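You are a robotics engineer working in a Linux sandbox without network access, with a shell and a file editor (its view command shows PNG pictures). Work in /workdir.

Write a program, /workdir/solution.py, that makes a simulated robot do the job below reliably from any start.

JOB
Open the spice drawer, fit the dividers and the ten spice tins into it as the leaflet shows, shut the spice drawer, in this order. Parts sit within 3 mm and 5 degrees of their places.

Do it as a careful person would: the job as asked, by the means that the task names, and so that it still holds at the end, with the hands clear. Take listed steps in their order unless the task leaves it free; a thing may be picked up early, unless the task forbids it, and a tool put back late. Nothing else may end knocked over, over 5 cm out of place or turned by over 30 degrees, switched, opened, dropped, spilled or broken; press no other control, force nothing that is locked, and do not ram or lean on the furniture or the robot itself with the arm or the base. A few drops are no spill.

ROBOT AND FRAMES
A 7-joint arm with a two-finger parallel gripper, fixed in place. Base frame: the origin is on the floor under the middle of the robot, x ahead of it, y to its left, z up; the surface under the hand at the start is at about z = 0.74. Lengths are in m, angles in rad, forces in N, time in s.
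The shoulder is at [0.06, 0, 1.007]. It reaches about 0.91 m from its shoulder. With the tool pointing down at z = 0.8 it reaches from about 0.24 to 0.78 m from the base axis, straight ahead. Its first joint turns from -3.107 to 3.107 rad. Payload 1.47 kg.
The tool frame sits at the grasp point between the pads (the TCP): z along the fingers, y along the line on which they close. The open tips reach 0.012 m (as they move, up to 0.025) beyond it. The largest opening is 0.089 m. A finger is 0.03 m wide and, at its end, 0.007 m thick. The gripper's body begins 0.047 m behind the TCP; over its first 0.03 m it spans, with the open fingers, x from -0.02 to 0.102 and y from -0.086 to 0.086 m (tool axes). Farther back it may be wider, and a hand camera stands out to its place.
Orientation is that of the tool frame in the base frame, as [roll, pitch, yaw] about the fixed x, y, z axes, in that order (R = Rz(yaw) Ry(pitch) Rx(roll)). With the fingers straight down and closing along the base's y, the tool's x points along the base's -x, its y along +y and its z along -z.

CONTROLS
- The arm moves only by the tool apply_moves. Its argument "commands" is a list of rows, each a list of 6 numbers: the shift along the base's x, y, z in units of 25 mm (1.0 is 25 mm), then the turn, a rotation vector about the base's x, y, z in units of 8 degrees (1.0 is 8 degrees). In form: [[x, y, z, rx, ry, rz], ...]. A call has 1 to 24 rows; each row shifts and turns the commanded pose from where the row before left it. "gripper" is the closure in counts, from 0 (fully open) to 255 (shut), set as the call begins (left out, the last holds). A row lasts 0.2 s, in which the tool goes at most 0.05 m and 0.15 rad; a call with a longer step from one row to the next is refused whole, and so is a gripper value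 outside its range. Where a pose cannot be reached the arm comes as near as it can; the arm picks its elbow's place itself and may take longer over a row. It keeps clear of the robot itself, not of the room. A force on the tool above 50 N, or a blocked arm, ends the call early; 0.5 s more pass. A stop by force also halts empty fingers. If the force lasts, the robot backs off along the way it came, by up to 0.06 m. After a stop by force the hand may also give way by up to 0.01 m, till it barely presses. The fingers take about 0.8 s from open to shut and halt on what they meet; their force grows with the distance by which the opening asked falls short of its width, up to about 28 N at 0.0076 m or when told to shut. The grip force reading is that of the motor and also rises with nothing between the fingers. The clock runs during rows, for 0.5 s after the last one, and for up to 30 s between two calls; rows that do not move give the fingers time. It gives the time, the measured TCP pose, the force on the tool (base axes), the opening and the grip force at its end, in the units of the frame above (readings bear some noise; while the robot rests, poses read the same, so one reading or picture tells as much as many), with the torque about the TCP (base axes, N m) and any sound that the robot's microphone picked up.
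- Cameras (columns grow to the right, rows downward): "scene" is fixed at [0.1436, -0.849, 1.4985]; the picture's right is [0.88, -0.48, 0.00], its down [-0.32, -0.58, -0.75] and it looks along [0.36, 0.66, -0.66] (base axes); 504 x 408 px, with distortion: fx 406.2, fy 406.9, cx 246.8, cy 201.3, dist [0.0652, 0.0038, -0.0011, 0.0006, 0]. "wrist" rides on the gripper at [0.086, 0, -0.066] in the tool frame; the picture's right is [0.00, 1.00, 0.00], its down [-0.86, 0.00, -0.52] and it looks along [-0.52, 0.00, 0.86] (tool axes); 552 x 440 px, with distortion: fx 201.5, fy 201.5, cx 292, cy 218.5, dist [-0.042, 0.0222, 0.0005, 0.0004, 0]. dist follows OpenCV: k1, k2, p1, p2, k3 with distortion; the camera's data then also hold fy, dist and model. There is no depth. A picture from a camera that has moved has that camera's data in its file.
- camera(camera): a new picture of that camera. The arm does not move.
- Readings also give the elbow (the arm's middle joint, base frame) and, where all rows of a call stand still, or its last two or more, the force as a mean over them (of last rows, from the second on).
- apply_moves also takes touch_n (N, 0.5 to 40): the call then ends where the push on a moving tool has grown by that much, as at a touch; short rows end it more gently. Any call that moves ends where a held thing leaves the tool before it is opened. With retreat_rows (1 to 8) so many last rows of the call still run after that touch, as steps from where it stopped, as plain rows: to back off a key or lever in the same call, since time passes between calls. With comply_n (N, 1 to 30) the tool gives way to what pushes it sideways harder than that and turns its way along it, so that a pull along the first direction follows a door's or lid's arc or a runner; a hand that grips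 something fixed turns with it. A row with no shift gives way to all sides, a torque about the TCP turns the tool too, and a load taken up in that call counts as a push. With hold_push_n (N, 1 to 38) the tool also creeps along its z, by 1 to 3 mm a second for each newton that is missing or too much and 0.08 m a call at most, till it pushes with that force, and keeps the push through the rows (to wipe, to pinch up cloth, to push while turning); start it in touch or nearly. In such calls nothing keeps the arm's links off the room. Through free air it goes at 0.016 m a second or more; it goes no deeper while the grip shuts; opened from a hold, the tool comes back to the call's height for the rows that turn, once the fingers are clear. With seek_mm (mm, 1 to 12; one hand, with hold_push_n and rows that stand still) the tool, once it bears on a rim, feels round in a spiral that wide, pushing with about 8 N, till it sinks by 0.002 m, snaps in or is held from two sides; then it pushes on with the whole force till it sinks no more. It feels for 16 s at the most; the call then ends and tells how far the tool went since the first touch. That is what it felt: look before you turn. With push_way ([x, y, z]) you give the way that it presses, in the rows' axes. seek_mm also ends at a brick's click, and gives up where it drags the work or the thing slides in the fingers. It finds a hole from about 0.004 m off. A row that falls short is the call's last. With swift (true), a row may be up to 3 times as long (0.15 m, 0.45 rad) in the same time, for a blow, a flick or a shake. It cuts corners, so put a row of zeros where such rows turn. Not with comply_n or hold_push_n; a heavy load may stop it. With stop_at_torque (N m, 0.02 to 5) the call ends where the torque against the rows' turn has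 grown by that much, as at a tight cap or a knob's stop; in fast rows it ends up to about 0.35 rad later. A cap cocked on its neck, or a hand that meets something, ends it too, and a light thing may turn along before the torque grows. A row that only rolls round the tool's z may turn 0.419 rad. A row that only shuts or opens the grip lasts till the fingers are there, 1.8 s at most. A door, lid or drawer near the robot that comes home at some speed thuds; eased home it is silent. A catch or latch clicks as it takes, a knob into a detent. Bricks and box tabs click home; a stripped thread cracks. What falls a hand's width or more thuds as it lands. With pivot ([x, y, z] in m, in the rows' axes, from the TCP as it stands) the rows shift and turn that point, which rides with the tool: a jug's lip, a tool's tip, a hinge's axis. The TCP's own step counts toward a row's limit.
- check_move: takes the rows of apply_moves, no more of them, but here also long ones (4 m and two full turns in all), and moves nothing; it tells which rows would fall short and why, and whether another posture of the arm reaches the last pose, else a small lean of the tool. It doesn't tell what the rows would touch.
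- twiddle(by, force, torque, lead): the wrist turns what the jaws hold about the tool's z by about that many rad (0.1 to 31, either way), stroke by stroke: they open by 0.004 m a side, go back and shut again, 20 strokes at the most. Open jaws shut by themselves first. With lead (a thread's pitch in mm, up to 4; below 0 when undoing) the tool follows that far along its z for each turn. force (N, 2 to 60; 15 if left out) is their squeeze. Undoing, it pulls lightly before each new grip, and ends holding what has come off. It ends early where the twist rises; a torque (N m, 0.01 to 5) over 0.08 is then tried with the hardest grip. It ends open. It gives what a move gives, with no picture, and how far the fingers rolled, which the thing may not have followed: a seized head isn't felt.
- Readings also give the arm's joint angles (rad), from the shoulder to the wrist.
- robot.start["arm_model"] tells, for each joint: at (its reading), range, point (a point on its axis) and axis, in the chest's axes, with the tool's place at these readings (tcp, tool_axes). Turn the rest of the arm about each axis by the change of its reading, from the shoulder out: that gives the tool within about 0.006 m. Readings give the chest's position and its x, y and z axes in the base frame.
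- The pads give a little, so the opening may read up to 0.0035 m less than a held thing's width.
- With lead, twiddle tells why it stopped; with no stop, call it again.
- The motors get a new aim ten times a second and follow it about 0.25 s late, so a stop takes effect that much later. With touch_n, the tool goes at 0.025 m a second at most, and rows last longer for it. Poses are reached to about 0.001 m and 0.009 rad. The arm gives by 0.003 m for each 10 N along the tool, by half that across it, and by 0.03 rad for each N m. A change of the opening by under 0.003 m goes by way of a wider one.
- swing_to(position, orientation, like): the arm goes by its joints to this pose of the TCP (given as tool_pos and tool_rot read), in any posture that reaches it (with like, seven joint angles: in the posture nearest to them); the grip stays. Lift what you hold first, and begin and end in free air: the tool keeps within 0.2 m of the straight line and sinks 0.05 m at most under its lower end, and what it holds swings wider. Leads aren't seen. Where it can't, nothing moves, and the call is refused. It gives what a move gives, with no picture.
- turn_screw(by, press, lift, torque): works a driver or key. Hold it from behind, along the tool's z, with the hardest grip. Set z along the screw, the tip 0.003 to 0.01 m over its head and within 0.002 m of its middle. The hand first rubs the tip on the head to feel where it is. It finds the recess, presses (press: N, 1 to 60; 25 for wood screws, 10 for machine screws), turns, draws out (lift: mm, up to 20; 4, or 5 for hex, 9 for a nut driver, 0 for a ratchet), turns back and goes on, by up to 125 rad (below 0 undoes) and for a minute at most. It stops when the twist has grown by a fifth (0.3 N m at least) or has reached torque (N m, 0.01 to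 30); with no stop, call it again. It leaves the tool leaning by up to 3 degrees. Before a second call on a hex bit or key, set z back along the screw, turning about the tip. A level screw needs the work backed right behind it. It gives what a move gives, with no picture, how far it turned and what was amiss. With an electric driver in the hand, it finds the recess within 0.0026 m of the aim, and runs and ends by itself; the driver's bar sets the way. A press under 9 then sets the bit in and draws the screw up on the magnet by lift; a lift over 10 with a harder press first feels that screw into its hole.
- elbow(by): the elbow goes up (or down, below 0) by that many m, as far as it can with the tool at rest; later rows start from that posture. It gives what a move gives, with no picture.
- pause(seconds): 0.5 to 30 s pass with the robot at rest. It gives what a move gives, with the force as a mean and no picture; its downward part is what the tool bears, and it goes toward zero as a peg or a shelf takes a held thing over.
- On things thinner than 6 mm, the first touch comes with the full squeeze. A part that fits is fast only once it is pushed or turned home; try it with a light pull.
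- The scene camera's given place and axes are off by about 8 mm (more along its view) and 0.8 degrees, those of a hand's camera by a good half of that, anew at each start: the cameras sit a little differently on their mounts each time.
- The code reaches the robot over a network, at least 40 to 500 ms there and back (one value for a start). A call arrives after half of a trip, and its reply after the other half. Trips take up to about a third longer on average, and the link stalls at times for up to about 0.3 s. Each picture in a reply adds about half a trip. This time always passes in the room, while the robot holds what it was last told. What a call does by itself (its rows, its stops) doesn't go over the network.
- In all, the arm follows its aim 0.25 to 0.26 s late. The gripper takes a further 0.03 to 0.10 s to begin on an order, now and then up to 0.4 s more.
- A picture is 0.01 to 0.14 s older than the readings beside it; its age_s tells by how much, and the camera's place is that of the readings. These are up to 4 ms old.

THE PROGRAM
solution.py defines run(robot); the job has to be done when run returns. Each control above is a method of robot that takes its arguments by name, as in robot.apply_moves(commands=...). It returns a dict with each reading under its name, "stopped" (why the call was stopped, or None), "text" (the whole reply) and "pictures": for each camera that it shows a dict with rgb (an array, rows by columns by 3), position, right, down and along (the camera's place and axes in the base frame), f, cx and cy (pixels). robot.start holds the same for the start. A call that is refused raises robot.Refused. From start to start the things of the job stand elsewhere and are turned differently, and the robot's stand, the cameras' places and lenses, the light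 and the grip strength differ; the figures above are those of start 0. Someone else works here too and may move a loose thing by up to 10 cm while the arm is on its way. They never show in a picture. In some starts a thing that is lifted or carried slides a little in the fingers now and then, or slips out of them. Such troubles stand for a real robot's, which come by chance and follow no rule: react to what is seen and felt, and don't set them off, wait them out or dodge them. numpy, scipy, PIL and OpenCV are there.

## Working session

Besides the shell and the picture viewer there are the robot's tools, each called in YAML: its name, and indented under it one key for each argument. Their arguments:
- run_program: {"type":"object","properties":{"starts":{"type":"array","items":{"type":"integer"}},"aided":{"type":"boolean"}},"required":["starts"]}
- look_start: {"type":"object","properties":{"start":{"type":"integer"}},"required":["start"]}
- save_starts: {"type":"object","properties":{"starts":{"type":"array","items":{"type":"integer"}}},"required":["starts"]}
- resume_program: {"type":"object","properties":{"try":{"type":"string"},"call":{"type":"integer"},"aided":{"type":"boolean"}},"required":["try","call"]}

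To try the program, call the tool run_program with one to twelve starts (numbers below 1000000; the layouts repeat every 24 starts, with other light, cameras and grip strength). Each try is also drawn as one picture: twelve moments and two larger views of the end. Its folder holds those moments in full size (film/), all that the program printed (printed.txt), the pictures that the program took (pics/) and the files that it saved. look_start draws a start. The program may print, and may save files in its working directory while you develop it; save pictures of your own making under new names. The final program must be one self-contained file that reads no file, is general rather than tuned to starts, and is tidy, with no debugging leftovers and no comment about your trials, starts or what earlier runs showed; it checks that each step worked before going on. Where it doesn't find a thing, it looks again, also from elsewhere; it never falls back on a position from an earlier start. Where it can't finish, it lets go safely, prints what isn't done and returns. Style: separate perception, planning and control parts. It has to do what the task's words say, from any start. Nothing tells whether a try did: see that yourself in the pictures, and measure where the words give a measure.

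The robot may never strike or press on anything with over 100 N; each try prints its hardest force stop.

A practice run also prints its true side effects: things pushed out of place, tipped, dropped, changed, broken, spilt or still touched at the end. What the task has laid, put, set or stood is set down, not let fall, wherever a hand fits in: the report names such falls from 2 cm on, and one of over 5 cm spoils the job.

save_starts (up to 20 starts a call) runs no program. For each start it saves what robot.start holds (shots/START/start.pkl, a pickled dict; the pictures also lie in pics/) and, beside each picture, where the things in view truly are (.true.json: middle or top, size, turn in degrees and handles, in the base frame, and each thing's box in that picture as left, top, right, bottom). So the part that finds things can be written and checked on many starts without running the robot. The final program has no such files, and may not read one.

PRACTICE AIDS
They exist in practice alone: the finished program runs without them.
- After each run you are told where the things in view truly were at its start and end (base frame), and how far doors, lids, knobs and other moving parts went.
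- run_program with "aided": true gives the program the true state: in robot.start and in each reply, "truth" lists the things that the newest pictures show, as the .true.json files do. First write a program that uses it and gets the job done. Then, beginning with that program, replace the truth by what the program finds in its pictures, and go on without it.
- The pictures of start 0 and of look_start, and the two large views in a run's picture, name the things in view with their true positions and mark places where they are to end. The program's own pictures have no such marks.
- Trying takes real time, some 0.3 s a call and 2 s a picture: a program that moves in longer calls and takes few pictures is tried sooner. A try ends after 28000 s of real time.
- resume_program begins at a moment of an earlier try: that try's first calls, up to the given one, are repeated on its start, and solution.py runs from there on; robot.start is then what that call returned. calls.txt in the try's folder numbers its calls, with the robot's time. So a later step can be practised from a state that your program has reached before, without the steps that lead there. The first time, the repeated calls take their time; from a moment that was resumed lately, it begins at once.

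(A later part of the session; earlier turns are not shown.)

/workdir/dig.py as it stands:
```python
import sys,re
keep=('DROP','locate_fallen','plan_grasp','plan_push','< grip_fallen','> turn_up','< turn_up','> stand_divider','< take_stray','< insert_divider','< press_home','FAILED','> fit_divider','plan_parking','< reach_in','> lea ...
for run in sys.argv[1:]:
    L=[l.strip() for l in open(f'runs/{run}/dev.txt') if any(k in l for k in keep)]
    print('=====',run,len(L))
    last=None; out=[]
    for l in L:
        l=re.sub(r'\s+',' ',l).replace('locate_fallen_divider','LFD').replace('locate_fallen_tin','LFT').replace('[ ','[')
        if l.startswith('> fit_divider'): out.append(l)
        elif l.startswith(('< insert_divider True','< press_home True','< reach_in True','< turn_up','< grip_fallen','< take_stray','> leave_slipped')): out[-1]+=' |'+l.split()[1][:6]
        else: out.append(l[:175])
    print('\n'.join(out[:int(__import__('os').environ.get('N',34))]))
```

```bash
cd /workdir && sed -i "s/'plan_parking',//" dig.py && N=24 python dig.py 014_start9 014_start20 014_start13 014_start15 014_start18 014_start23 | grep -v "LFD False" | cut -c1-150
```

```text
===== 014_start9 41
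> fit_dividers #80
> fit_divider 0 #80
DROP at [100.4 582.3 923.1] after 14 |leave_
= LFD True P[130.6 621.9 810.4]y-36.5 z-row [-0. -100. -0.] err[-0.4 -0.1 -0.6] true [(-37.0, 90, [0.808, 0.814])] (10.6s)
= LFD True P[130.4 622. 810.3]y-36.6 z-row [0. -100. 0.] err[-0.6 -0. -0.7] true [(-37.0, 90, [0.808, 0.814])] (10.2s)
= plan_grasp w40 o56 P[107.5 639. 835.2]y143.4 in part [-28.5 -24.9 0. ] lean [0. -0. 0.] cost 0.44 (4.2s) |reach_ |grip_f
> turn_up P[-28.1 0. 16.9]y180.0 0.3130 #108 |leave_
= LFD True P[187.1 384.4 802.2]y133.8 z-row [-19.6 67.4 71.2] err[1.1 -2.6 5.2] true [(-44.0, 47, [0.74, 0.855])] (11.1s)
= LFD True P[185.3 387.2 796.5]y-44.3 z-row [26.9 -65.2 70.9] err[-0.7 0.2 -0.5] true [(-44.0, 47, [0.74, 0.855])] (10.1s)
= plan_grasp w40 o50 P[107.6 433.1 785.9]y135.7 in part [-87.3 -24.8 -4.5] lean [30.2 -44.8 0. ] cost 0.92 (7.1s) |reach_ |grip_f |leave_
= LFD True P[188.4 385.4 798. ]y-45.0 z-row [27.7 -62.6 72.9] err[0.4 -1.6 1. ] true [(-45.0, 49, [0.74, 0.854])] (9.7s)
= LFD True P[187.3 387.5 795. ]y-45.4 z-row [28.3 -69.1 66.5] err[-0.7 0.5 -2. ] true [(-45.0, 49, [0.74, 0.854])] (9.8s)
= plan_grasp w40 o56 P[260.2 292.1 850.6]y134.6 in part [129.9 -24.6 2.7] lean [14.7 -35.3 0. ] cost 1.20 (7.0s) |reach_ |grip_f
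> turn_up P[129.5 -0. 17.8]y180.0 0.3130 #165 |leave_
= LFD True P[164.7 366.7 737.8]y-46.4 z-row [8.1 -47.3 87.7] err[-14.3 -14.3 -63.2] true [(-45.0, 16, [0.74, 0.862])] (9.3s)
= LFD True P[178.5 379.9 800.9]y-44.8 z-row [26.3 -6.3 96.3] err[-0.5 -1.1 -0.1] true [(-45.0, 16, [0.74, 0.862])] (7.6s)
= LFD True P[177.5 379.6 799.4]y-44.4 z-row [27.5 -9.4 95.7] err[-1.5 -1.4 -1.6] true [(-45.0, 16, [0.74, 0.862])] (9.7s)
= plan_grasp w6 o20 P[212.3 349.1 839.2]y135.6 in part [55.4 0. 25.7] lean [-15.2 -7.4 0. ] cost 0.28 (4.3s) |reach_ |grip_f
> stand_divider P[55.6 0. 25.5]y-180.0 0.3130 #224 |take_s |insert |press_
> fit_divider 1 #255
DROP at [69.8 595.9 892.2] after 8 |leave_
= LFD True P[93.3 616.8 749.6]y40.1 z-row [-4.2 94. -33.9] err[0.3 -0.2 1.6] true [(40.0, 100, [0.74, 0.755])] (7.7s)
===== 014_start20 42
> fit_dividers #98
> fit_divider 0 #98
DROP at [515.8 423.6 847.5] after 0 |leave_
= LFD True P[513.5 424.4 768. ]y4.3 z-row [0. -0. 100.] err[-0.5 -0.6 -0. ] true [(4.0, 0, [0.748, 0.788])] (10.2s) |take_s |insert |press_
> fit_divider 1 #133
DROP at [487.5 379.7 894.4] after 3 |leave_
= LFD True P[499.5 401.2 764.6]y3.9 z-row [0. -100. -0.] err[0.5 0.2 1.6] true [(4.0, 90, [0.76, 0.766])] (9.9s)
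= plan_grasp w40 o56 P[499.5 401.2 789.4]y3.9 in part [-0. -24.9 -0. ] lean [-0. -0. 0.] cost 0.30 (2.6s) |reach_ |grip_f
> turn_up P[-0.4 -0. 19.5]y-0.0 0.1210 #156 |turn_u
> stand_divider P[0. 0. 29.7]y180.0 0.1210 #169 |take_s |insert |press_
> fit_divider 2 #194 |insert |press_
> fit_divider 3 #212 |insert |press_
> fit_divider 4 #230
DROP at [489.8 254.4 878.1] after 1 |leave_
= LFD True P[527.3 238.6 757. ]y4.4 z-row [0.9 73.4 -68. ] err[0.3 0.6 1. ] true [(4.0, 133, [0.74, 0.771])] (7.6s)
= plan_grasp None (7.4s)
= plan_grasp w6 o20 P[449.7 256.6 778.7]y4.4 in part [-50.8 0. -32.6] lean [-47. -4. 0.] cost 2.10 (7.5s)
= plan_push w0 o0 P[598.4 258.9 785.3]y94.4 in part [72.7 10.3 -29.7] lean [0. -0. 0.] cost 11.79 [-29.9 -2.3 0. ] (28.6s) |reach_
= LFD True P[525.4 234.1 754.9]y5.0 z-row [2.2 79.7 -60.4] err[-0.6 0.1 0.9] true [(4.0, 126, [0.74, 0.768])] (8.5s)
= plan_grasp None (6.7s)
= plan_grasp w6 o14 P[444.5 254.1 774.2]y5.0 in part [-53.4 -0. -33.9] lean [-52.6 -5.5 0. ] cost 2.18 (6.3s)
= plan_push w0 o0 P[595.9 257.5 788.3]y95.0 in part [72.9 15. -32.8] lean [-2.8 -0.2 0. ] cost 11.86 [-29.9 -2.6 0. ] (19.7s) |reach_
= LFD True P[510.9 225.7 753. ]y4.1 z-row [3. 91.2 -40.9] err[-0.1 0.7 5. ] true [(4.0, 105, [0.74, 0.756])] (7.5s)
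= plan_grasp None (4.2s)
===== 014_start13 88
> fit_dividers #103
> fit_divider 0 #103
DROP at [458.6 521. 910.4] after 2 |leave_
= LFD True P[458.5 501.9 762. ]y177.3 z-row [-0. -100. -0.] err[-0.5 -0.1 -1. ] true [(-3.0, 90, [0.76, 0.766])] (9.8s)
= plan_grasp w40 o56 P[450.5 499.3 786.9]y-2.7 in part [7.9 -24.9 3. ] lean [0. -0. 0.] cost 0.40 (3.7s) |reach_
= LFD True P[458.5 501.4 761.8]y-2.6 z-row [0. 100. -0.] err[-0.5 0.4 -1.2] true [(-3.0, 90, [0.76, 0.766])] (10.1s)
= plan_grasp w40 o56 P[458.4 498.8 786.6]y-2.6 in part [0. 24.9 2.6] lean [0. -0. 0.] cost 0.35 (4.5s) |reach_
= LFD True P[458.8 501.2 761.7]y-2.6 z-row [0. 100. -0.] err[-0.2 0.2 -1.3] true [(-3.0, 90, [0.76, 0.766])] (9.5s)
= plan_grasp w40 o56 P[458.6 498.5 786.6]y-2.6 in part [0. 24.9 2.7] lean [0. -0. 0.] cost 0.35 (4.6s) |reach_
= LFD True P[458.9 503.8 761.8]y177.4 z-row [-0. -100. -0.] err[-0.1 -0.2 -1.2] true [(-3.0, 90, [0.76, 0.766])] (9.6s)
= plan_grasp w40 o56 P[367.1 507.9 786.7]y-2.6 in part [91.9 -24.9 -0. ] lean [0. -0. 0.] cost 0.76 (4.7s) |reach_ |grip_f
> turn_up P[91.7 0. 18.2]y180.0 0.3130 #166 |leave_
= LFD True P[366.5 93.2 796.8]y89.8 z-row [-28.8 34.3 89.4] err[0.5 1.2 -4.2] true [(90.0, 28, [0.74, 0.861])] (8.7s)
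= LFD True P[368.8 94.2 796. ]y89.3 z-row [-16.7 49.1 85.5] err[2.8 2.2 -5. ] true [(90.0, 28, [0.74, 0.861])] (7.6s)
= plan_grasp None (4.4s)
= plan_grasp None (4.4s)
= plan_grasp None (5.3s)
= plan_push w0 o0 P[360.2 -80.9 828.2]y-0.7 in part [-178.1 6.9 -1.1] lean [15.8 -0.2 0. ] cost 12.32 [0.4 30. 0. ] (158.9s) |reach_
= LFD True P[365.6 122.3 788.5]y90.0 z-row [-24.3 84.7 47.3] err[4.6 2.3 -5.5] true [(90.0, 43, [0.74, 0.848])] (10.3s)
= plan_grasp None (4.7s)
= plan_grasp w40 o56 P[353.4 2. 845.4]y100.8 in part [-154.8 23.4 -0.9] lean [9.8 -30.6 0. ] cost 1.51 (5.7s)
= plan_push w0 o0 P[359.8 -58.8 842.1]y90.0 in part [-188.7 9.8 -1.2] lean [20.5 0. -0. ] cost 12.47 [-0. 30. 0.] (8.0s) |reach_
= LFD True P[359.8 148. 788.4]y89.9 z-row [-24.1 65.8 71.4] err[-0.2 1. -0.6] true [(90.0, 48, [0.74, 0.839])] (9.7s)
===== 014_start15 41
> fit_dividers #93
> fit_divider 0 #93 |insert |press_
> fit_divider 1 #122 |insert |press_
> fit_divider 2 #146
DROP at [469.7 116.4 893.8] after 9 |leave_
= LFD True P[508.7 115.7 805.2]y179.4 z-row [0. -100. 0.] err[0.7 0.7 0.2] true [(-1.0, 90, [0.802, 0.808])] (11.3s)
= plan_grasp w40 o56 P[508.7 113. 829.9]y-0.6 in part [0. -24.8 2.7] lean [6.1 -0.1 0. ] cost 0.47 (4.0s) |reach_
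= LFD True P[511.7 106. 804.8]y-0.6 z-row [0. -0. 100.] err[-0.3 0. 2.8] true [(-1.0, 0, [0.782, 0.822])] (8.7s) |take_s |insert |press_
> fit_divider 3 #200
DROP at [480.1 -54.6 893.4] after 14 |leave_
= LFD True P[507.8 -33.1 805.8]y179.9 z-row [9.7 99.2 7.5] err[-0.2 0.9 -0.2] true [(0.0, 90, [0.797, 0.814])] (9.3s)
= plan_grasp w40 o56 P[491.4 -35. 832.4]y-0.1 in part [18.9 24.9 0. ] lean [4.3 5.6 -0. ] cost 0.39 (4.3s) |reach_ |grip_f
> turn_up P[19.3 -0. 16.2]y180.0 0.1210 #223 |leave_
= LFD None (4.9s)
= LFD None (5.0s)
= LFD None (5.1s)
= LFD None (5.3s)
= LFD None (5.2s)
= LFD None (5.1s)
= LFD None (4.9s)
= LFD None (4.9s)
= LFD None (4.6s)
= LFD None (4.6s)
= LFD None (4.6s)
===== 014_start18 147Traceback (most recent call last):
  File "/workdir/dig.py", line 10, in <module>
    elif l.startswith(('< insert_divider True','< press_home True','< reach_in True','< turn_up','< grip_fallen','< take_stray','> leave_slipped')): out[-1]+=' |'+l.split()[1][:6]
                                                                                                                                                     ~~~^^^^
IndexError: list index out of range
```

```bash
cd /workdir && wc -l src/*.py && cat build.sh && cat src/e_job.py
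```

```text
   294 src/a_base.py
   715 src/b_see.py
   545 src/c_plan.py
   122 src/d_control.py
   672 src/e_job.py
   128 src/z_dev.py
  2476 total
#!/bin/bash
# ./build.sh            dev build;  ./build.sh final   clean build;  ./build.sh STATEFILE EXPFILE   resume build
cd /workdir
cat src/a_base.py src/b_see.py src/c_plan.py src/d_control.py src/e_job.py > lib.py
if [ "$1" = final ]; then cp lib.py solution.py
elif [ -n "$1" ]; then (cat lib.py src/z_dev.py $2; echo -n "STATE = "; cat $1; echo) > solution.py
else (cat lib.py src/z_dev.py; echo "STATE = None") > solution.py; fi
python -c "import lib, solution" && (python -m pyflakes lib.py 2>/dev/null; true)

# ======================================================================================
# The job
# ======================================================================================

# Where the hand looks from, in the cabinet's frame: x, y, z and the yaw of its camera.
CABINET_VIEWS = [(-0.02, -0.14, 1.02, np.pi / 2), (0.0, 0.0, 1.0, np.pi), (-0.02, 0.14, 1.02, -np.pi / 2)]
LEAFLET_VIEWS = [(-0.03, 0.29, 1.0, -np.pi / 2), (0.02, 0.24, 0.97, -np.pi / 2), (0.0, 0.15, 1.0, np.pi / 2)]
TIN_VIEWS = [(-0.09, -0.06, 1.0, np.pi), (-0.06, -0.38, 1.0, 2.5), (0.06, -0.36, 1.0, np.pi / 2)]
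FURTHER_VIEWS = [[(-0.1, 0.3, 1.0, np.pi)], [(-0.12, -0.2, 0.95, np.pi / 2), (-0.15, -0.5, 0.95, 2.3)], [(0.12, -0.3, 0.98, 1.2)],
                 [(0.0, 0.35, 1.0, -np.pi / 2), (-0.15, 0.1, 0.98, -np.pi / 2)]]
DRAWER_VIEWS = [(-0.07, -0.03, 0.94, -np.pi / 2), (-0.09, 0.0, 0.93, np.pi), (-0.07, 0.03, 0.94, np.pi / 2)]


class Job:
    def __init__(self, robot):
        self.arm, self.world = Arm(robot), World()
        self.first_scene = View(robot.start["pictures"]["scene"], Camera())
        self.plan = None            # the tins' names, cell by cell
        self.rack_home = None       # where the rack stood, while it is out of the drawer's way
        self.shut_views = []

    # ---- Getting about ----

    def travel(self, goal, opening=None, load=np.zeros((0, 3)), without=()):
        arm = self.arm
        for attempt in range(3):
            if attempt == 2 or (arm.contorted and not arm.gripped):
                self.go_home()
            route = plan_route(arm.aim, goal, max(arm.opening, opening or 0), self.world.obstacles(without), load)
            if arm.move(route, opening=opening):
                raise Unfinished("the arm met something on its way")
            if np.linalg.norm(arm.pose.p - route[-1].p) < 0.012:
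                return

    def rise(self, by, stride=None):
        self.arm.move([drawn_in(self.arm.aim.shifted(by * Z))], stride)

    def go_home(self):
        self.arm.move([drawn_in(self.arm.pose.at_height(max(self.arm.pose.p[2], 1.04)))])
        self.arm.swing(self.world.cabinet.world((-0.17, 0.05, 1.1)))

    def look_with(self, tool):
        self.travel(tool, None if self.arm.gripped else FULL_OPENING)
        return self.arm.look()

    def look_from(self, x, y, z, yaw):
        return self.look_with(viewpoint(self.world.cabinet.world((x, y, z)), self.world.cabinet.yaw + yaw))

    def look_round(self, point, spin):
        return [self.look_with(tool) for tool in viewpoints_round(point, self.world.obstacles(), spin)]

    def take(self, grasp, width, opening, tolerance=0.0015):
        """Come down round a part and grip it; tells whether it is held."""
        arm = self.arm
        arm.move([grasp.shifted(0.03 * Z)], opening=opening)
        arm.settle(grasp.shifted(0.03 * Z), 0.0025, tries=2)
        arm.move([grasp], touch=4)
        if arm.pose.p[2] < grasp.p[2] + 0.004:
            arm.settle(grasp, tolerance, tries=2)
            if arm.squeeze(width):
                return True
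            arm.open(opening)
        self.rise(HOVER)
        return False

    # ---- Finding things ----

    def find_cabinet(self):
        """Find the cabinet from afar, then measure it, and the wrist camera's mount, from three sides."""
        world, views = self.world, [self.first_scene]
        for _ in range(3):
            world.cabinet, score = search_cabinet(views)
            self.go_home()
            if score < 0.7:
                world.cabinet, _ = search_cabinet([self.arm.look_at_scene()])
            self.shut_views = [self.look_from(*spot) for spot in CABINET_VIEWS]
            rough, _ = search_cabinet(self.shut_views, world.cabinet)
            world.cabinet, _, fit = calibrate(self.shut_views, [], rough, 0.0, (10, 7, 5, 4, 3, 2, 2))
            if fit.support > 0.6:
                world.white = table_colour(self.shut_views, world.cabinet, 0.0)
                return
            self.arm.camera.error, views = np.zeros(6), []
            for angle in np.radians([-60, -15, 30, 75]):
                self.arm.move([drawn_in(self.arm.pose.at_height(1.15))])
                self.arm.swing(SHOULDER + 0.55 * heading(angle) + 0.15 * Z)
                views.append(self.arm.look())
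        raise Unfinished("the spice drawer was not found")

    def refine_cabinet(self):
        self.world.cabinet = calibrate(self.shut_views, [], self.world.cabinet, 0.0, (6, 4, 3, 2, 2))[0]

    def read_leaflet(self):
        for spot in LEAFLET_VIEWS:
            self.shut_views.append(self.look_from(*spot))
            self.refine_cabinet()
            if self.world.rack is None:
                self.spot_rack(self.shut_views[-1])
            self.plan = read_plan(self.shut_views[-1], self.world.cabinet, self.world.white)
            if self.plan:
                return
        raise Unfinished("the leaflet could not be read")

    def spot_rack(self, view, near=None):
        """Look for the rack in a view, on the cabinet's left or near a guess; tells whether it is there."""
        world = self.world
        if near is None:
            plane, yaws = Plane(world.cabinet, (-0.42, 0.3), (-0.1, 0.65), 0.003), world.cabinet.yaw + np.radians(np.arange(-60, 61, 2))
        else:
            plane, yaws = Plane(near, (-0.2, 0.2), (-0.2, 0.2), 0.002), near.yaw + np.radians(np.arange(-14, 15, 2))
        rack, score = locate_rack(view, plane, yaws, world.racked, world.white, world.hiders())
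        if score > 0.4:
            world.rack = rack
        return score > 0.4

    def find_rack(self):
        for spot in [(-0.1, 0.3, 1.02, np.pi), *LEAFLET_VIEWS]:
            if self.spot_rack(self.look_from(*spot)):
                return
        raise Unfinished("the rack with the dividers was not found")

    def find_tins(self, names, at_hand=()):
        """Look over the table till these tins are all found, beginning with the views at hand."""
        world, missing, views = self.world, set(names), []
        plane = Plane(world.cabinet.at_height(TABLE_Z + TIN_HEIGHT), (TABLE_X[0] - 0.02, 0.38), (TABLE_Y[0] - 0.02, TABLE_Y[1]), 0.002)
        for spots in [TIN_VIEWS, *FURTHER_VIEWS]:
            views += at_hand if at_hand and not views else [self.look_from(*spot) for spot in spots]
            found = locate_tins(views, plane, names, world.white, world.hiders(names) + world.rack_solids())
            world.tins.update(found)
            missing -= set(found)
            if missing <= set(world.tins):
                break
        for name in sorted(missing):
            self.find_tin(name, world.tins[name].p if name in world.tins else world.cabinet.world((-0.1, -0.3, TRAY_FLOOR)))

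    def spot_tin(self, name, within):
        """Look for an upright tin near where it is thought to be; tells whether it is there."""
        world, view = self.world, self.arm.look()
        if world.in_tray(world.tins[name]):
            self.check_slide(view)
        plane = Plane(world.tins[name].shifted(TIN_HEIGHT / 2 * Z), (-within, within), (-within, within), 0.0015)
        found = locate_tins([view], plane, [name], world.white, world.hiders([name]))
        world.tins.update(found)
        return bool(found)

    def search(self, locate, near, what):
        """Look round a point, round whatever is glimpsed from there and then elsewhere, till locate is sure of a pose."""
        for point in search_points(self.world, near):
            for spin in (0.0, 0.4, -0.4):
                views = self.look_round(point, spin)
                self.check_slide(min(views, key=lambda view: abs(wrap(hand_angles(view.tool)[0] - self.world.cabinet.yaw - np.pi))))
                pose, sure = locate(views, point)
                if pose is None:
                    break
                if sure and np.linalg.norm(pose.p - point) < 0.06:
                    return pose
                point = pose.p
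        raise Unfinished(f"{what} was not found")

    def find_tin(self, name, near):
        """Find a tin however it stands or lies."""
        world = self.world

        def locate(views, point):
            plane = Plane(Pose.upright(*point[:2], TABLE_Z + TIN_HEIGHT), (-0.25, 0.25), (-0.25, 0.25), 0.002)
            hiders = world.hiders([name]) + world.rack_solids()
            standing = locate_tins(views, plane, [name], world.white, hiders)
            if standing:
                return standing[name], True
            return locate_fallen_tin(views, point, name, world.white, world.backdrop(name), hiders + [table_solid(world.cabinet)])

        world.tins[name] = self.search(locate, near, f"the {name} tin")

    def find_stray(self, stray):
        """Find a loose divider however it stands or lies."""
        def locate(views, point):
            return locate_fallen_divider(views, point, stray.length, self.world.white, self.world.backdrop(stray))

        stray.pose = self.search(locate, stray.pose.p, "a divider")

    def check_slide(self, view, solids=()):
        world = self.world
        slide = locate_drawer(view, world.cabinet, world.slide, [*world.tin_solids(), *solids])
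        if slide is not None:
            world.move_drawer(slide)

    # ---- Parts that have fallen ----

    def leave_slipped(self):
        """Take the hand away from a part that has left it; gives the point at which to look for that."""
        beneath = self.arm.pose.at_height(TRAY_FLOOR).p
        self.rise(HOVER, self.arm.SLOW)
        return beneath

    def reach_in(self, grasp):
        """Bring the hand towards a grasp along its own axis; tells whether it got there, or nearly."""
        arm = self.arm
        self.travel(backed_off(grasp.tool, HOVER), grasp.opening)
        if not arm.move([backed_off(grasp.tool, 0.025)], arm.SLOW, touch=3):
            arm.settle(backed_off(grasp.tool, 0.025), 0.001, tries=3)
            arm.move([backed_off(grasp.tool, -0.008 if grasp.width == HIGH else 0)], 0.003, touch=3)
        return grasp.tool.local(arm.pose.p)[2] > (-0.0005 if grasp.width == HIGH else -0.005)

    def grip_fallen(self, solid, without):
        """Grip a part however it lies, or else push it to a better place; gives its pose in the tool's frame, or None."""
        arm, obstacles = self.arm, self.world.obstacles(without) + [table_solid(self.world.cabinet)]
        grasp, stroke = plan_grasp(solid, obstacles), None
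        if grasp is None:
            grasp, stroke = plan_push(solid, obstacles)
        if grasp is None:
            return None
        if self.reach_in(grasp):
            if stroke is not None:
                arm.move([grasp.tool.shifted(stroke)], 0.003, touch=6)
                arm.move([arm.aim.shifted(-0.005 * unit(stroke))])
            elif arm.squeeze(grasp.width):
                return squared_up(arm.pose.inverse() @ solid.pose, grasp.width)
            else:
                arm.open(grasp.opening)
        arm.move([drawn_in(backed_off(arm.aim, HOVER))], arm.SLOW)
        return None

    def lift_out(self):
        """Lift the held part from among its neighbours, upward or along the hand, and let go if it is caught there."""
        arm = self.arm
        if all(arm.move([drawn_in(arm.aim.shifted(0.045 * way))], 0.005, touch=8) for way in (Z, -arm.aim.R[:, 2])):
            arm.open(arm.gripped + 0.006)
            arm.move([drawn_in(backed_off(arm.aim, 0.03))], arm.SLOW)
            raise Slipped

    # ---- The rack ----

    def drag_rack(self, goal):
        arm, world = self.arm, self.world
        for _ in range(5):
            self.travel(rack_grasp(world.rack).shifted(0.1 * Z), RIB_PAIR + 0.011)
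            expected = world.rack
            if not self.spot_rack(arm.look(), expected):
                self.find_rack()
            elif np.linalg.norm(world.rack.world((0, 0.1, 0)) - goal.world((0, 0.1, 0))) + np.linalg.norm(world.rack.p - goal.p) < 0.01:
                return
            elif np.linalg.norm(world.rack.p - expected.p) < 0.015 and self.take(rack_grasp(world.rack), RIB_PAIR, RIB_PAIR + 0.011):
                held = arm.pose.inverse() @ world.rack
                try:
                    arm.move([goal @ held.inverse()], arm.SLOW, touch=12)
                    arm.settle(goal @ held.inverse(), 0.002, tries=1)
                except Slipped:
                    pass
                world.rack = Pose.upright(*(arm.pose @ held).p[:2], 0, (arm.pose @ held).yaw)
                arm.open(RIB_PAIR + 0.011)
        raise Unfinished("the rack could not be moved")

    def make_way(self):
        """Move the rack and the tins out of the drawer's way, and look that it is clear."""
        world = self.world
        for _ in range(8):
            place = plan_rack_place(world)
            if place is None:
                raise Unfinished("there is no room for the rack beside the open drawer")
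            in_way, rack_stays = tins_to_move(world), np.allclose(place.p, world.rack.p) and np.allclose(place.R, world.rack.R)
            if rack_stays and not in_way:
                return
            if not rack_stays:
                self.rack_home = self.rack_home or world.rack
                self.drag_rack(place)
            for name in in_way:
                self.park_tin(name)
            self.find_tins(list(TIN_COLOURS))
        raise Unfinished("the drawer's way could not be cleared")

    def return_rack(self):
        if self.rack_home is not None:
            self.drag_rack(self.rack_home)

    # ---- The drawer ----

    def slide_drawer(self, slide):
        """Take the handle, bring the drawer near one end of its travel and ease it against the stop."""
        arm, world = self.arm, self.world
        grasp = handle_grasp(world.cabinet, world.slide)
        self.travel(grasp.shifted(0.09 * Z), HANDLE_OPENING)
        if not self.take(grasp, 2 * HANDLE_RADIUS, HANDLE_OPENING, 0.002):
            return
        start, before, outward = arm.aim, world.slide, -world.cabinet.R[:, 0]
        beyond = 0.004 if slide else -0.004
        try:
            for _ in range(3):
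                if not arm.move([start.shifted((slide - before - 2 * beyond) * outward)], touch=12):
                    break
            arm.move([start.shifted((slide - before + beyond) * outward)], arm.CREEP / 2, touch=5)
        except Slipped:
            pass
        world.move_drawer(float(np.clip(before + (arm.pose.p - start.p) @ outward, 0, TRAVEL)))
< truncated lines 310-381 >
...append(stray)
        if not is_standing(stray.pose):
            self.find_stray(stray)

    def turn_up(self, held, length):
        """Lay a divider that is held flat on the drawer's front and grip its upper edge; gives its pose in the tool's frame."""
        arm, world = self.arm, self.world
        self.travel((ledge_place(world, length, held) @ held.inverse()).shifted(0.025 * Z), load=divider_solid(held, length).surface())
        self.check_slide(arm.look(), [divider_solid(arm.pose @ held, length)])
        place = ledge_place(world, length, held)
        tool = place @ held.inverse()
        if not arm.move([tool.shifted(0.008 * Z)], 0.004, touch=3):
            arm.settle(tool.shifted(0.008 * Z), 0.001)
            arm.move([tool.shifted(-0.008 * Z)], arm.CREEP, touch=3)
        arm.open(FLAT_OPENING)
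        self.rise(0.03, arm.SLOW)
        (first, opening), *further = ledge_grasps(world, place)
        self.travel(backed_off(first, 0.04), opening)
        if not arm.move([first], 0.004, touch=3):
            arm.settle(first, 0.001)
            for tool, opening in further:
                arm.move([tool], 0.003, opening=opening)
            if arm.squeeze(THICK):
                self.rise(0.03, arm.SLOW)
                return Pose((tip_reach(THICK) - LEDGE_GRIP + HIGH / 2) * Z, np.diag([-1.0, 1.0, -1.0]))
            arm.open(DIVIDER_OPENING)
        arm.move([backed_off(arm.aim, 0.04)], arm.SLOW)
        raise Slipped

    def right_divider(self, stray):
        """Pick up a divider however it lies and stand it up, or else come a step nearer to that."""
        held = self.grip_fallen(stray.solid, [stray])
        if held is None:
            self.find_stray(stray)
            return
        self.world.strays.remove(stray)
        self.lift_out()
        self.stand_divider(self.turn_up(held, stray.length) if self.arm.gripped > HIGH / 2 else held, stray.length)

    def take_stray(self, stray, planned):
        """Grip a loose divider that stands upright; gives its pose in the tool's frame, or None."""
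        self.travel(planned.shifted(HOVER * Z), DIVIDER_OPENING)
        held = self.take_standing(planned, Pose.upright(*stray.pose.p, stray.pose.yaw), stray.length, self.arm.look(), [stray])
        if held is None:
            stray.setbacks += 1
            self.find_stray(stray)
        else:
            self.world.strays.remove(stray)
            self.rise(0.025, self.arm.SLOW)
        return held

    def fetch_divider(self, length):
        """Get a divider of this length into the hand, or else come a step nearer to that; gives its pose in the tool's frame, or None."""
        world = self.world
        stray = next((stray for stray in world.strays if stray.length == length), None)
        if stray is None:
            slots = [slot for slot in sorted(world.racked, reverse=True) if world.racked[slot] == length]
            return self.take_racked(next((slot for slot in slots if racked_grasp(world, slot)), slots[0]))
        if is_standing(stray.pose) and stray.setbacks < 2:
            planned = divider_grasp(Pose.upright(*stray.pose.p, stray.pose.yaw), length, world.obstacles([stray]))
            if planned is not None:
                return self.take_stray(stray, planned)
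        self.right_divider(stray)
        return None

    def see_held_divider(self, held, length):
        """The held divider's pose in the tool's frame as the camera shows it, or None if it has swung out of its place."""
        view = self.arm.look()
        pose, fit = fit_held(wood_view(view, self.world.white), view.tool @ held, partial(divider_outline, length),
                             partial(divider_solid, length=length), edge_on=length == SHORT)
        self.check_slide(view, [divider_solid(pose, length)])
        return view.tool.inverse() @ pose if fit.support > 0.6 else held if fit.support > 0.4 else None

    def ease_in(self, held):
        """Work the held divider down past the tray's rim, giving way wherever it catches; tells whether it is through."""
        arm, step = self.arm, -0.0007 * Z
        for _ in range(28):
            arm.move([arm.aim.shifted(step)], dwell=2)
            pose = arm.pose @ held
            foot, along = pose.world(-HIGH / 2 * Z), pose.R[:, 0]
            if foot[2] < TRAY_TOP - 0.008:
                return True
            tipping = np.cross(along, Z) @ (arm.torque + np.cross(arm.pose.p - foot, arm.force))
            caught = np.sign(tipping) if abs(tipping) > 0.06 else 0
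            load = max(abs(tipping) / 0.12, arm.force[2] / 3)
            step = 0.0002 * np.clip(arm.force, -5, 5) * (1, 1, 0) - 0.0005 * caught * along - 0.0015 * np.clip(1.5 - load, -0.5, 1) * Z
        return False

    def insert_divider(self, index, held):
        """Bring the held divider into its guides and down to the tray's floor; tells whether it got there."""
        arm, world = self.arm, self.world
        length = divider_places(world.drawer)[index][1]

        def tool_for(foot):
            return divider_places(world.drawer)[index][0].at_height(foot + HIGH / 2) @ held.inverse()

        for _ in range(3):
            self.travel(tool_for(PANEL_Z[1] + 0.012), load=divider_solid(held, length).surface())
            held = self.see_held_divider(held, length)
            if held is None:
                break
            arm.move([tool_for(TRAY_TOP + 0.011)], touch=3)
            arm.move([tool_for(TRAY_TOP - 0.009)], 0.0009, touch=1.8)
            if self.ease_in(held):
                for _ in range(3):
                    arm.move([arm.aim.at_height(tool_for(TRAY_FLOOR - 0.004).p[2])], 0.003, touch=7)
                    if arm.pose.p[2] < tool_for(TRAY_FLOOR + 0.012).p[2]:
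                        return True
            arm.move([arm.aim.at_height(tool_for(TRAY_TOP + 0.012).p[2])], arm.SLOW)
        return False

    def press_home(self, place):
        """Press a divider down with the shut fingertips; tells whether its top then is at its height."""
        arm = self.arm
        tool = hand_pose(place.p + (HIGH / 2 + tip_reach(0)) * Z, place.yaw)
        self.travel(tool.shifted(0.025 * Z), 0.0)
        for _ in range(3):
            arm.move([tool.shifted(-0.006 * Z)], 0.004, touch=8)
            miss = arm.pose.p[2] - tool.p[2]
            self.rise(0.012)
            if abs(miss) < 0.002:
                break
        self.rise(0.03)
        return abs(miss) < 0.002

    def fit_divider(self, index):
        arm, world = self.arm, self.world
        for _ in range(24):
            self.keep_drawer_open()
            place, length = divider_places(world.drawer)[index]
            placed = next((stray for stray in world.strays if stray.length == length and stray.setbacks < 2 and sits_in(stray.pose, place)), None)
            try:
                if placed is None:
                    held = self.fetch_divider(length)
                    if held is not None and self.insert_divider(index, held):
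                        arm.open(DIVIDER_RELEASE)
                        self.rise(0.03)
                        world.strays.append(Stray(divider_places(world.drawer)[index][0], length))
                    elif held is not None:
                        self.stand_divider(held, length)
                elif self.press_home(place):
                    world.strays.remove(placed)
                    world.fitted.add(index)
                    return
                else:
                    placed.setbacks += 1
                    self.find_stray(placed)
            except Slipped:
                world.strays.append(Stray(Pose.upright(*self.leave_slipped()), length))
                self.find_stray(world.strays[-1])
        raise Unfinished("a divider could not be fitted")

    # ---- The tins ----

    def take_tin(self, name, choose_grasp):
        """Follow an upright tin to where it is now and grip it; gives its pose in the tool's frame, or None."""
        arm, world = self.arm, self.world
        for _ in range(4):
            planned, expected = choose_grasp(world, name), world.tins[name]
            if planned is None:
                break
            opening = TIN_RELEASE if world.in_tray(expected) else TIN_OPENING
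            self.travel(planned.shifted(HOVER * Z), opening)
            if not self.spot_tin(name, 0.15):
                self.find_tin(name, expected.p)
            moved = world.tins[name].p - expected.p
            if np.linalg.norm(moved) < 0.006 and is_upright(world.tins[name]):
                if np.linalg.norm(arm.pose.p - planned.p) > HOVER + 0.01:
                    self.travel(planned.shifted(HOVER * Z), opening)
                if self.take(planned.shifted(moved), 2 * TIN_RADIUS, opening):
                    return arm.pose.inverse() @ Pose.upright(*world.tins[name].p, hand_angles(arm.pose)[0])
                self.find_tin(name, expected.p)
        return None

    def set_tin_down(self, name, tool, held, floor):
        """Lower the held tin till it rests on a floor and let go; tells whether it got down that far."""
        arm = self.arm
        if not arm.move([tool.shifted(0.004 * Z)], touch=3):
            arm.move([tool.shifted(-0.007 * Z)], arm.CREEP, touch=2.5)
        if arm.pose.p[2] > tool.p[2] + 0.014:
            return False
        arm.settle(tool.at_height(arm.pose.p[2] + 0.0005), 0.001 if floor == TRAY_FLOOR else 0.003, held.world([(0, 0, -TIN_HEIGHT / 2)]))
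        self.world.tins[name] = Pose.upright(*(arm.pose @ held).p[:2], floor + TIN_HEIGHT / 2)
        arm.open(TIN_RELEASE)
        self.rise(0.016, 0.004)
        self.rise(HOVER - 0.016)
        return True

    def lay_tin_aside(self, name, held):
        world = self.world
        for _ in range(3):
            tool = plan_parking(world, name, held)
            if tool is None:
                break
            self.travel(tool.shifted(0.025 * Z), load=tin_solid(held).surface(), without=[name])
            if self.set_tin_down(name, tool, held, TABLE_Z):
                return
            self.find_tins([other for other, pose in world.tins.items() if other != name and not world.in_tray(pose)])
        raise Unfinished(f"there is no room for the {name} tin")

    def park_tin(self, name):
        """Stand a tin on a free place of the table, or else come a step nearer to that."""
        world = self.world
        try:
            held = self.take_tin(name, any_tin_grasp)
            if held is None:
                self.find_tin(name, world.tins[name].p)
                held = self.grip_fallen(tin_solid(world.tins[name]), [name])
                if held is None:
                    return
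                self.lift_out()
            self.lay_tin_aside(name, held)
        except Slipped:
            self.find_tin(name, self.leave_slipped())

    def place_tin(self, name, cell, held):
        """Set the held tin into its cell; tells whether it went in."""
        arm, world = self.arm, self.world
        if self.tin_miss(name, cell) < 0.009 and self.set_tin_down(name, cell_place(world.drawer, cell) @ held.inverse(), held, TRAY_FLOOR):
            return True
        above = cell_place(world.drawer, cell).at_height(PANEL_Z[1] + TIN_HEIGHT / 2)
        self.travel(above @ held.inverse(), load=tin_solid(held).surface(), without=[name])
        for attempt in range(3):
            view = arm.look()
            pose, fit = fit_held(view, view.tool @ held, tin_outline)
            slid = (view.tool @ held).local(pose.world(-TIN_HEIGHT / 2 * Z))[:2]
            if fit.support > 0.5 and (attempt or np.linalg.norm(slid) > 0.005):
                held = view.tool.inverse() @ pose
            self.check_slide(view, [tin_solid(pose)])
            tool = cell_place(world.drawer, cell) @ held.inverse()
            arm.move([tool.shifted(0.052 * Z)])
            if self.set_tin_down(name, tool, held, TRAY_FLOOR):
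                return True
            arm.move([above @ held.inverse()])
        return False

    def tin_miss(self, name, cell):
        return np.linalg.norm(self.world.tins[name].p - cell_place(self.world.drawer, cell).p)

    def fit_tin(self, name, cell):
        for _ in range(14):
            self.keep_drawer_open()
            held = self.take_tin(name, upright_tin_grasp)
            try:
                if held is None:
                    self.park_tin(name)
                elif not self.place_tin(name, cell, held):
                    self.lay_tin_aside(name, held)
                elif self.spot_tin(name, 0.045) and self.tin_miss(name, cell) < 0.0018:
                    return
            except Slipped:
                self.find_tin(name, self.leave_slipped())
        raise Unfinished(f"the {name} tin could not be fitted")

    def tin_stays(self, name, cell):
        """Whether a fitted tin is still seen at its place."""
        self.travel(upright_tin_grasp(self.world, name).shifted(HOVER * Z), TIN_RELEASE)
        return self.spot_tin(name, 0.045) and self.tin_miss(name, cell) < 0.0023

    # ---- The whole ----

    def survey(self):
        self.find_cabinet()
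        self.read_leaflet()
        if self.world.rack is None:
            self.find_rack()
        views = [self.look_from(*spot) for spot in TIN_VIEWS]
        self.shut_views += views
        self.refine_cabinet()
        self.find_tins(list(TIN_COLOURS), views)

    def fit_dividers(self):
        for index in range(5):
            self.fit_divider(index)

    def fit_tins(self):
        """Fit the tins, then look at each once more, as the later ones may have brushed the earlier."""
        due = cells = [(name, cell) for cell, name in enumerate(self.plan)]
        for _ in range(4):
            for name, cell in due:
                self.fit_tin(name, cell)
            due = [(name, cell) for name, cell in cells if not self.tin_stays(name, cell)]
            if not due:
                return
        raise Unfinished("the tins do not stay at their places")

    def withdraw(self):
        """Set down whatever is still held, and take the hand away."""
        arm = self.arm
        if arm.gripped:
            width, arm.gripped = arm.gripped, None
            arm.move([arm.pose.at_height(TABLE_Z + 0.03)], touch=3)
            arm.open(width + 0.01)
        arm.move([drawn_in(arm.pose.at_height(max(arm.pose.p[2], 1.03)))])


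def run(robot):
    job = Job(robot)
    steps = [("look over the table", job.survey), ("clear the drawer's way", job.make_way), ("open the drawer", job.open_drawer),
             ("fit the dividers", job.fit_dividers), ("fit the tins", job.fit_tins), ("shut the drawer", job.shut_drawer),
             ("put the rack back", job.return_rack)]
    try:
        while steps:
            steps[0][1]()
            print("Done:", steps.pop(0)[0])
    except (Unfinished, robot.Refused) as trouble:
        print(f"Stopped, as {trouble}. Not done:", "; ".join(step for step, _ in steps))
    job.withdraw()
```

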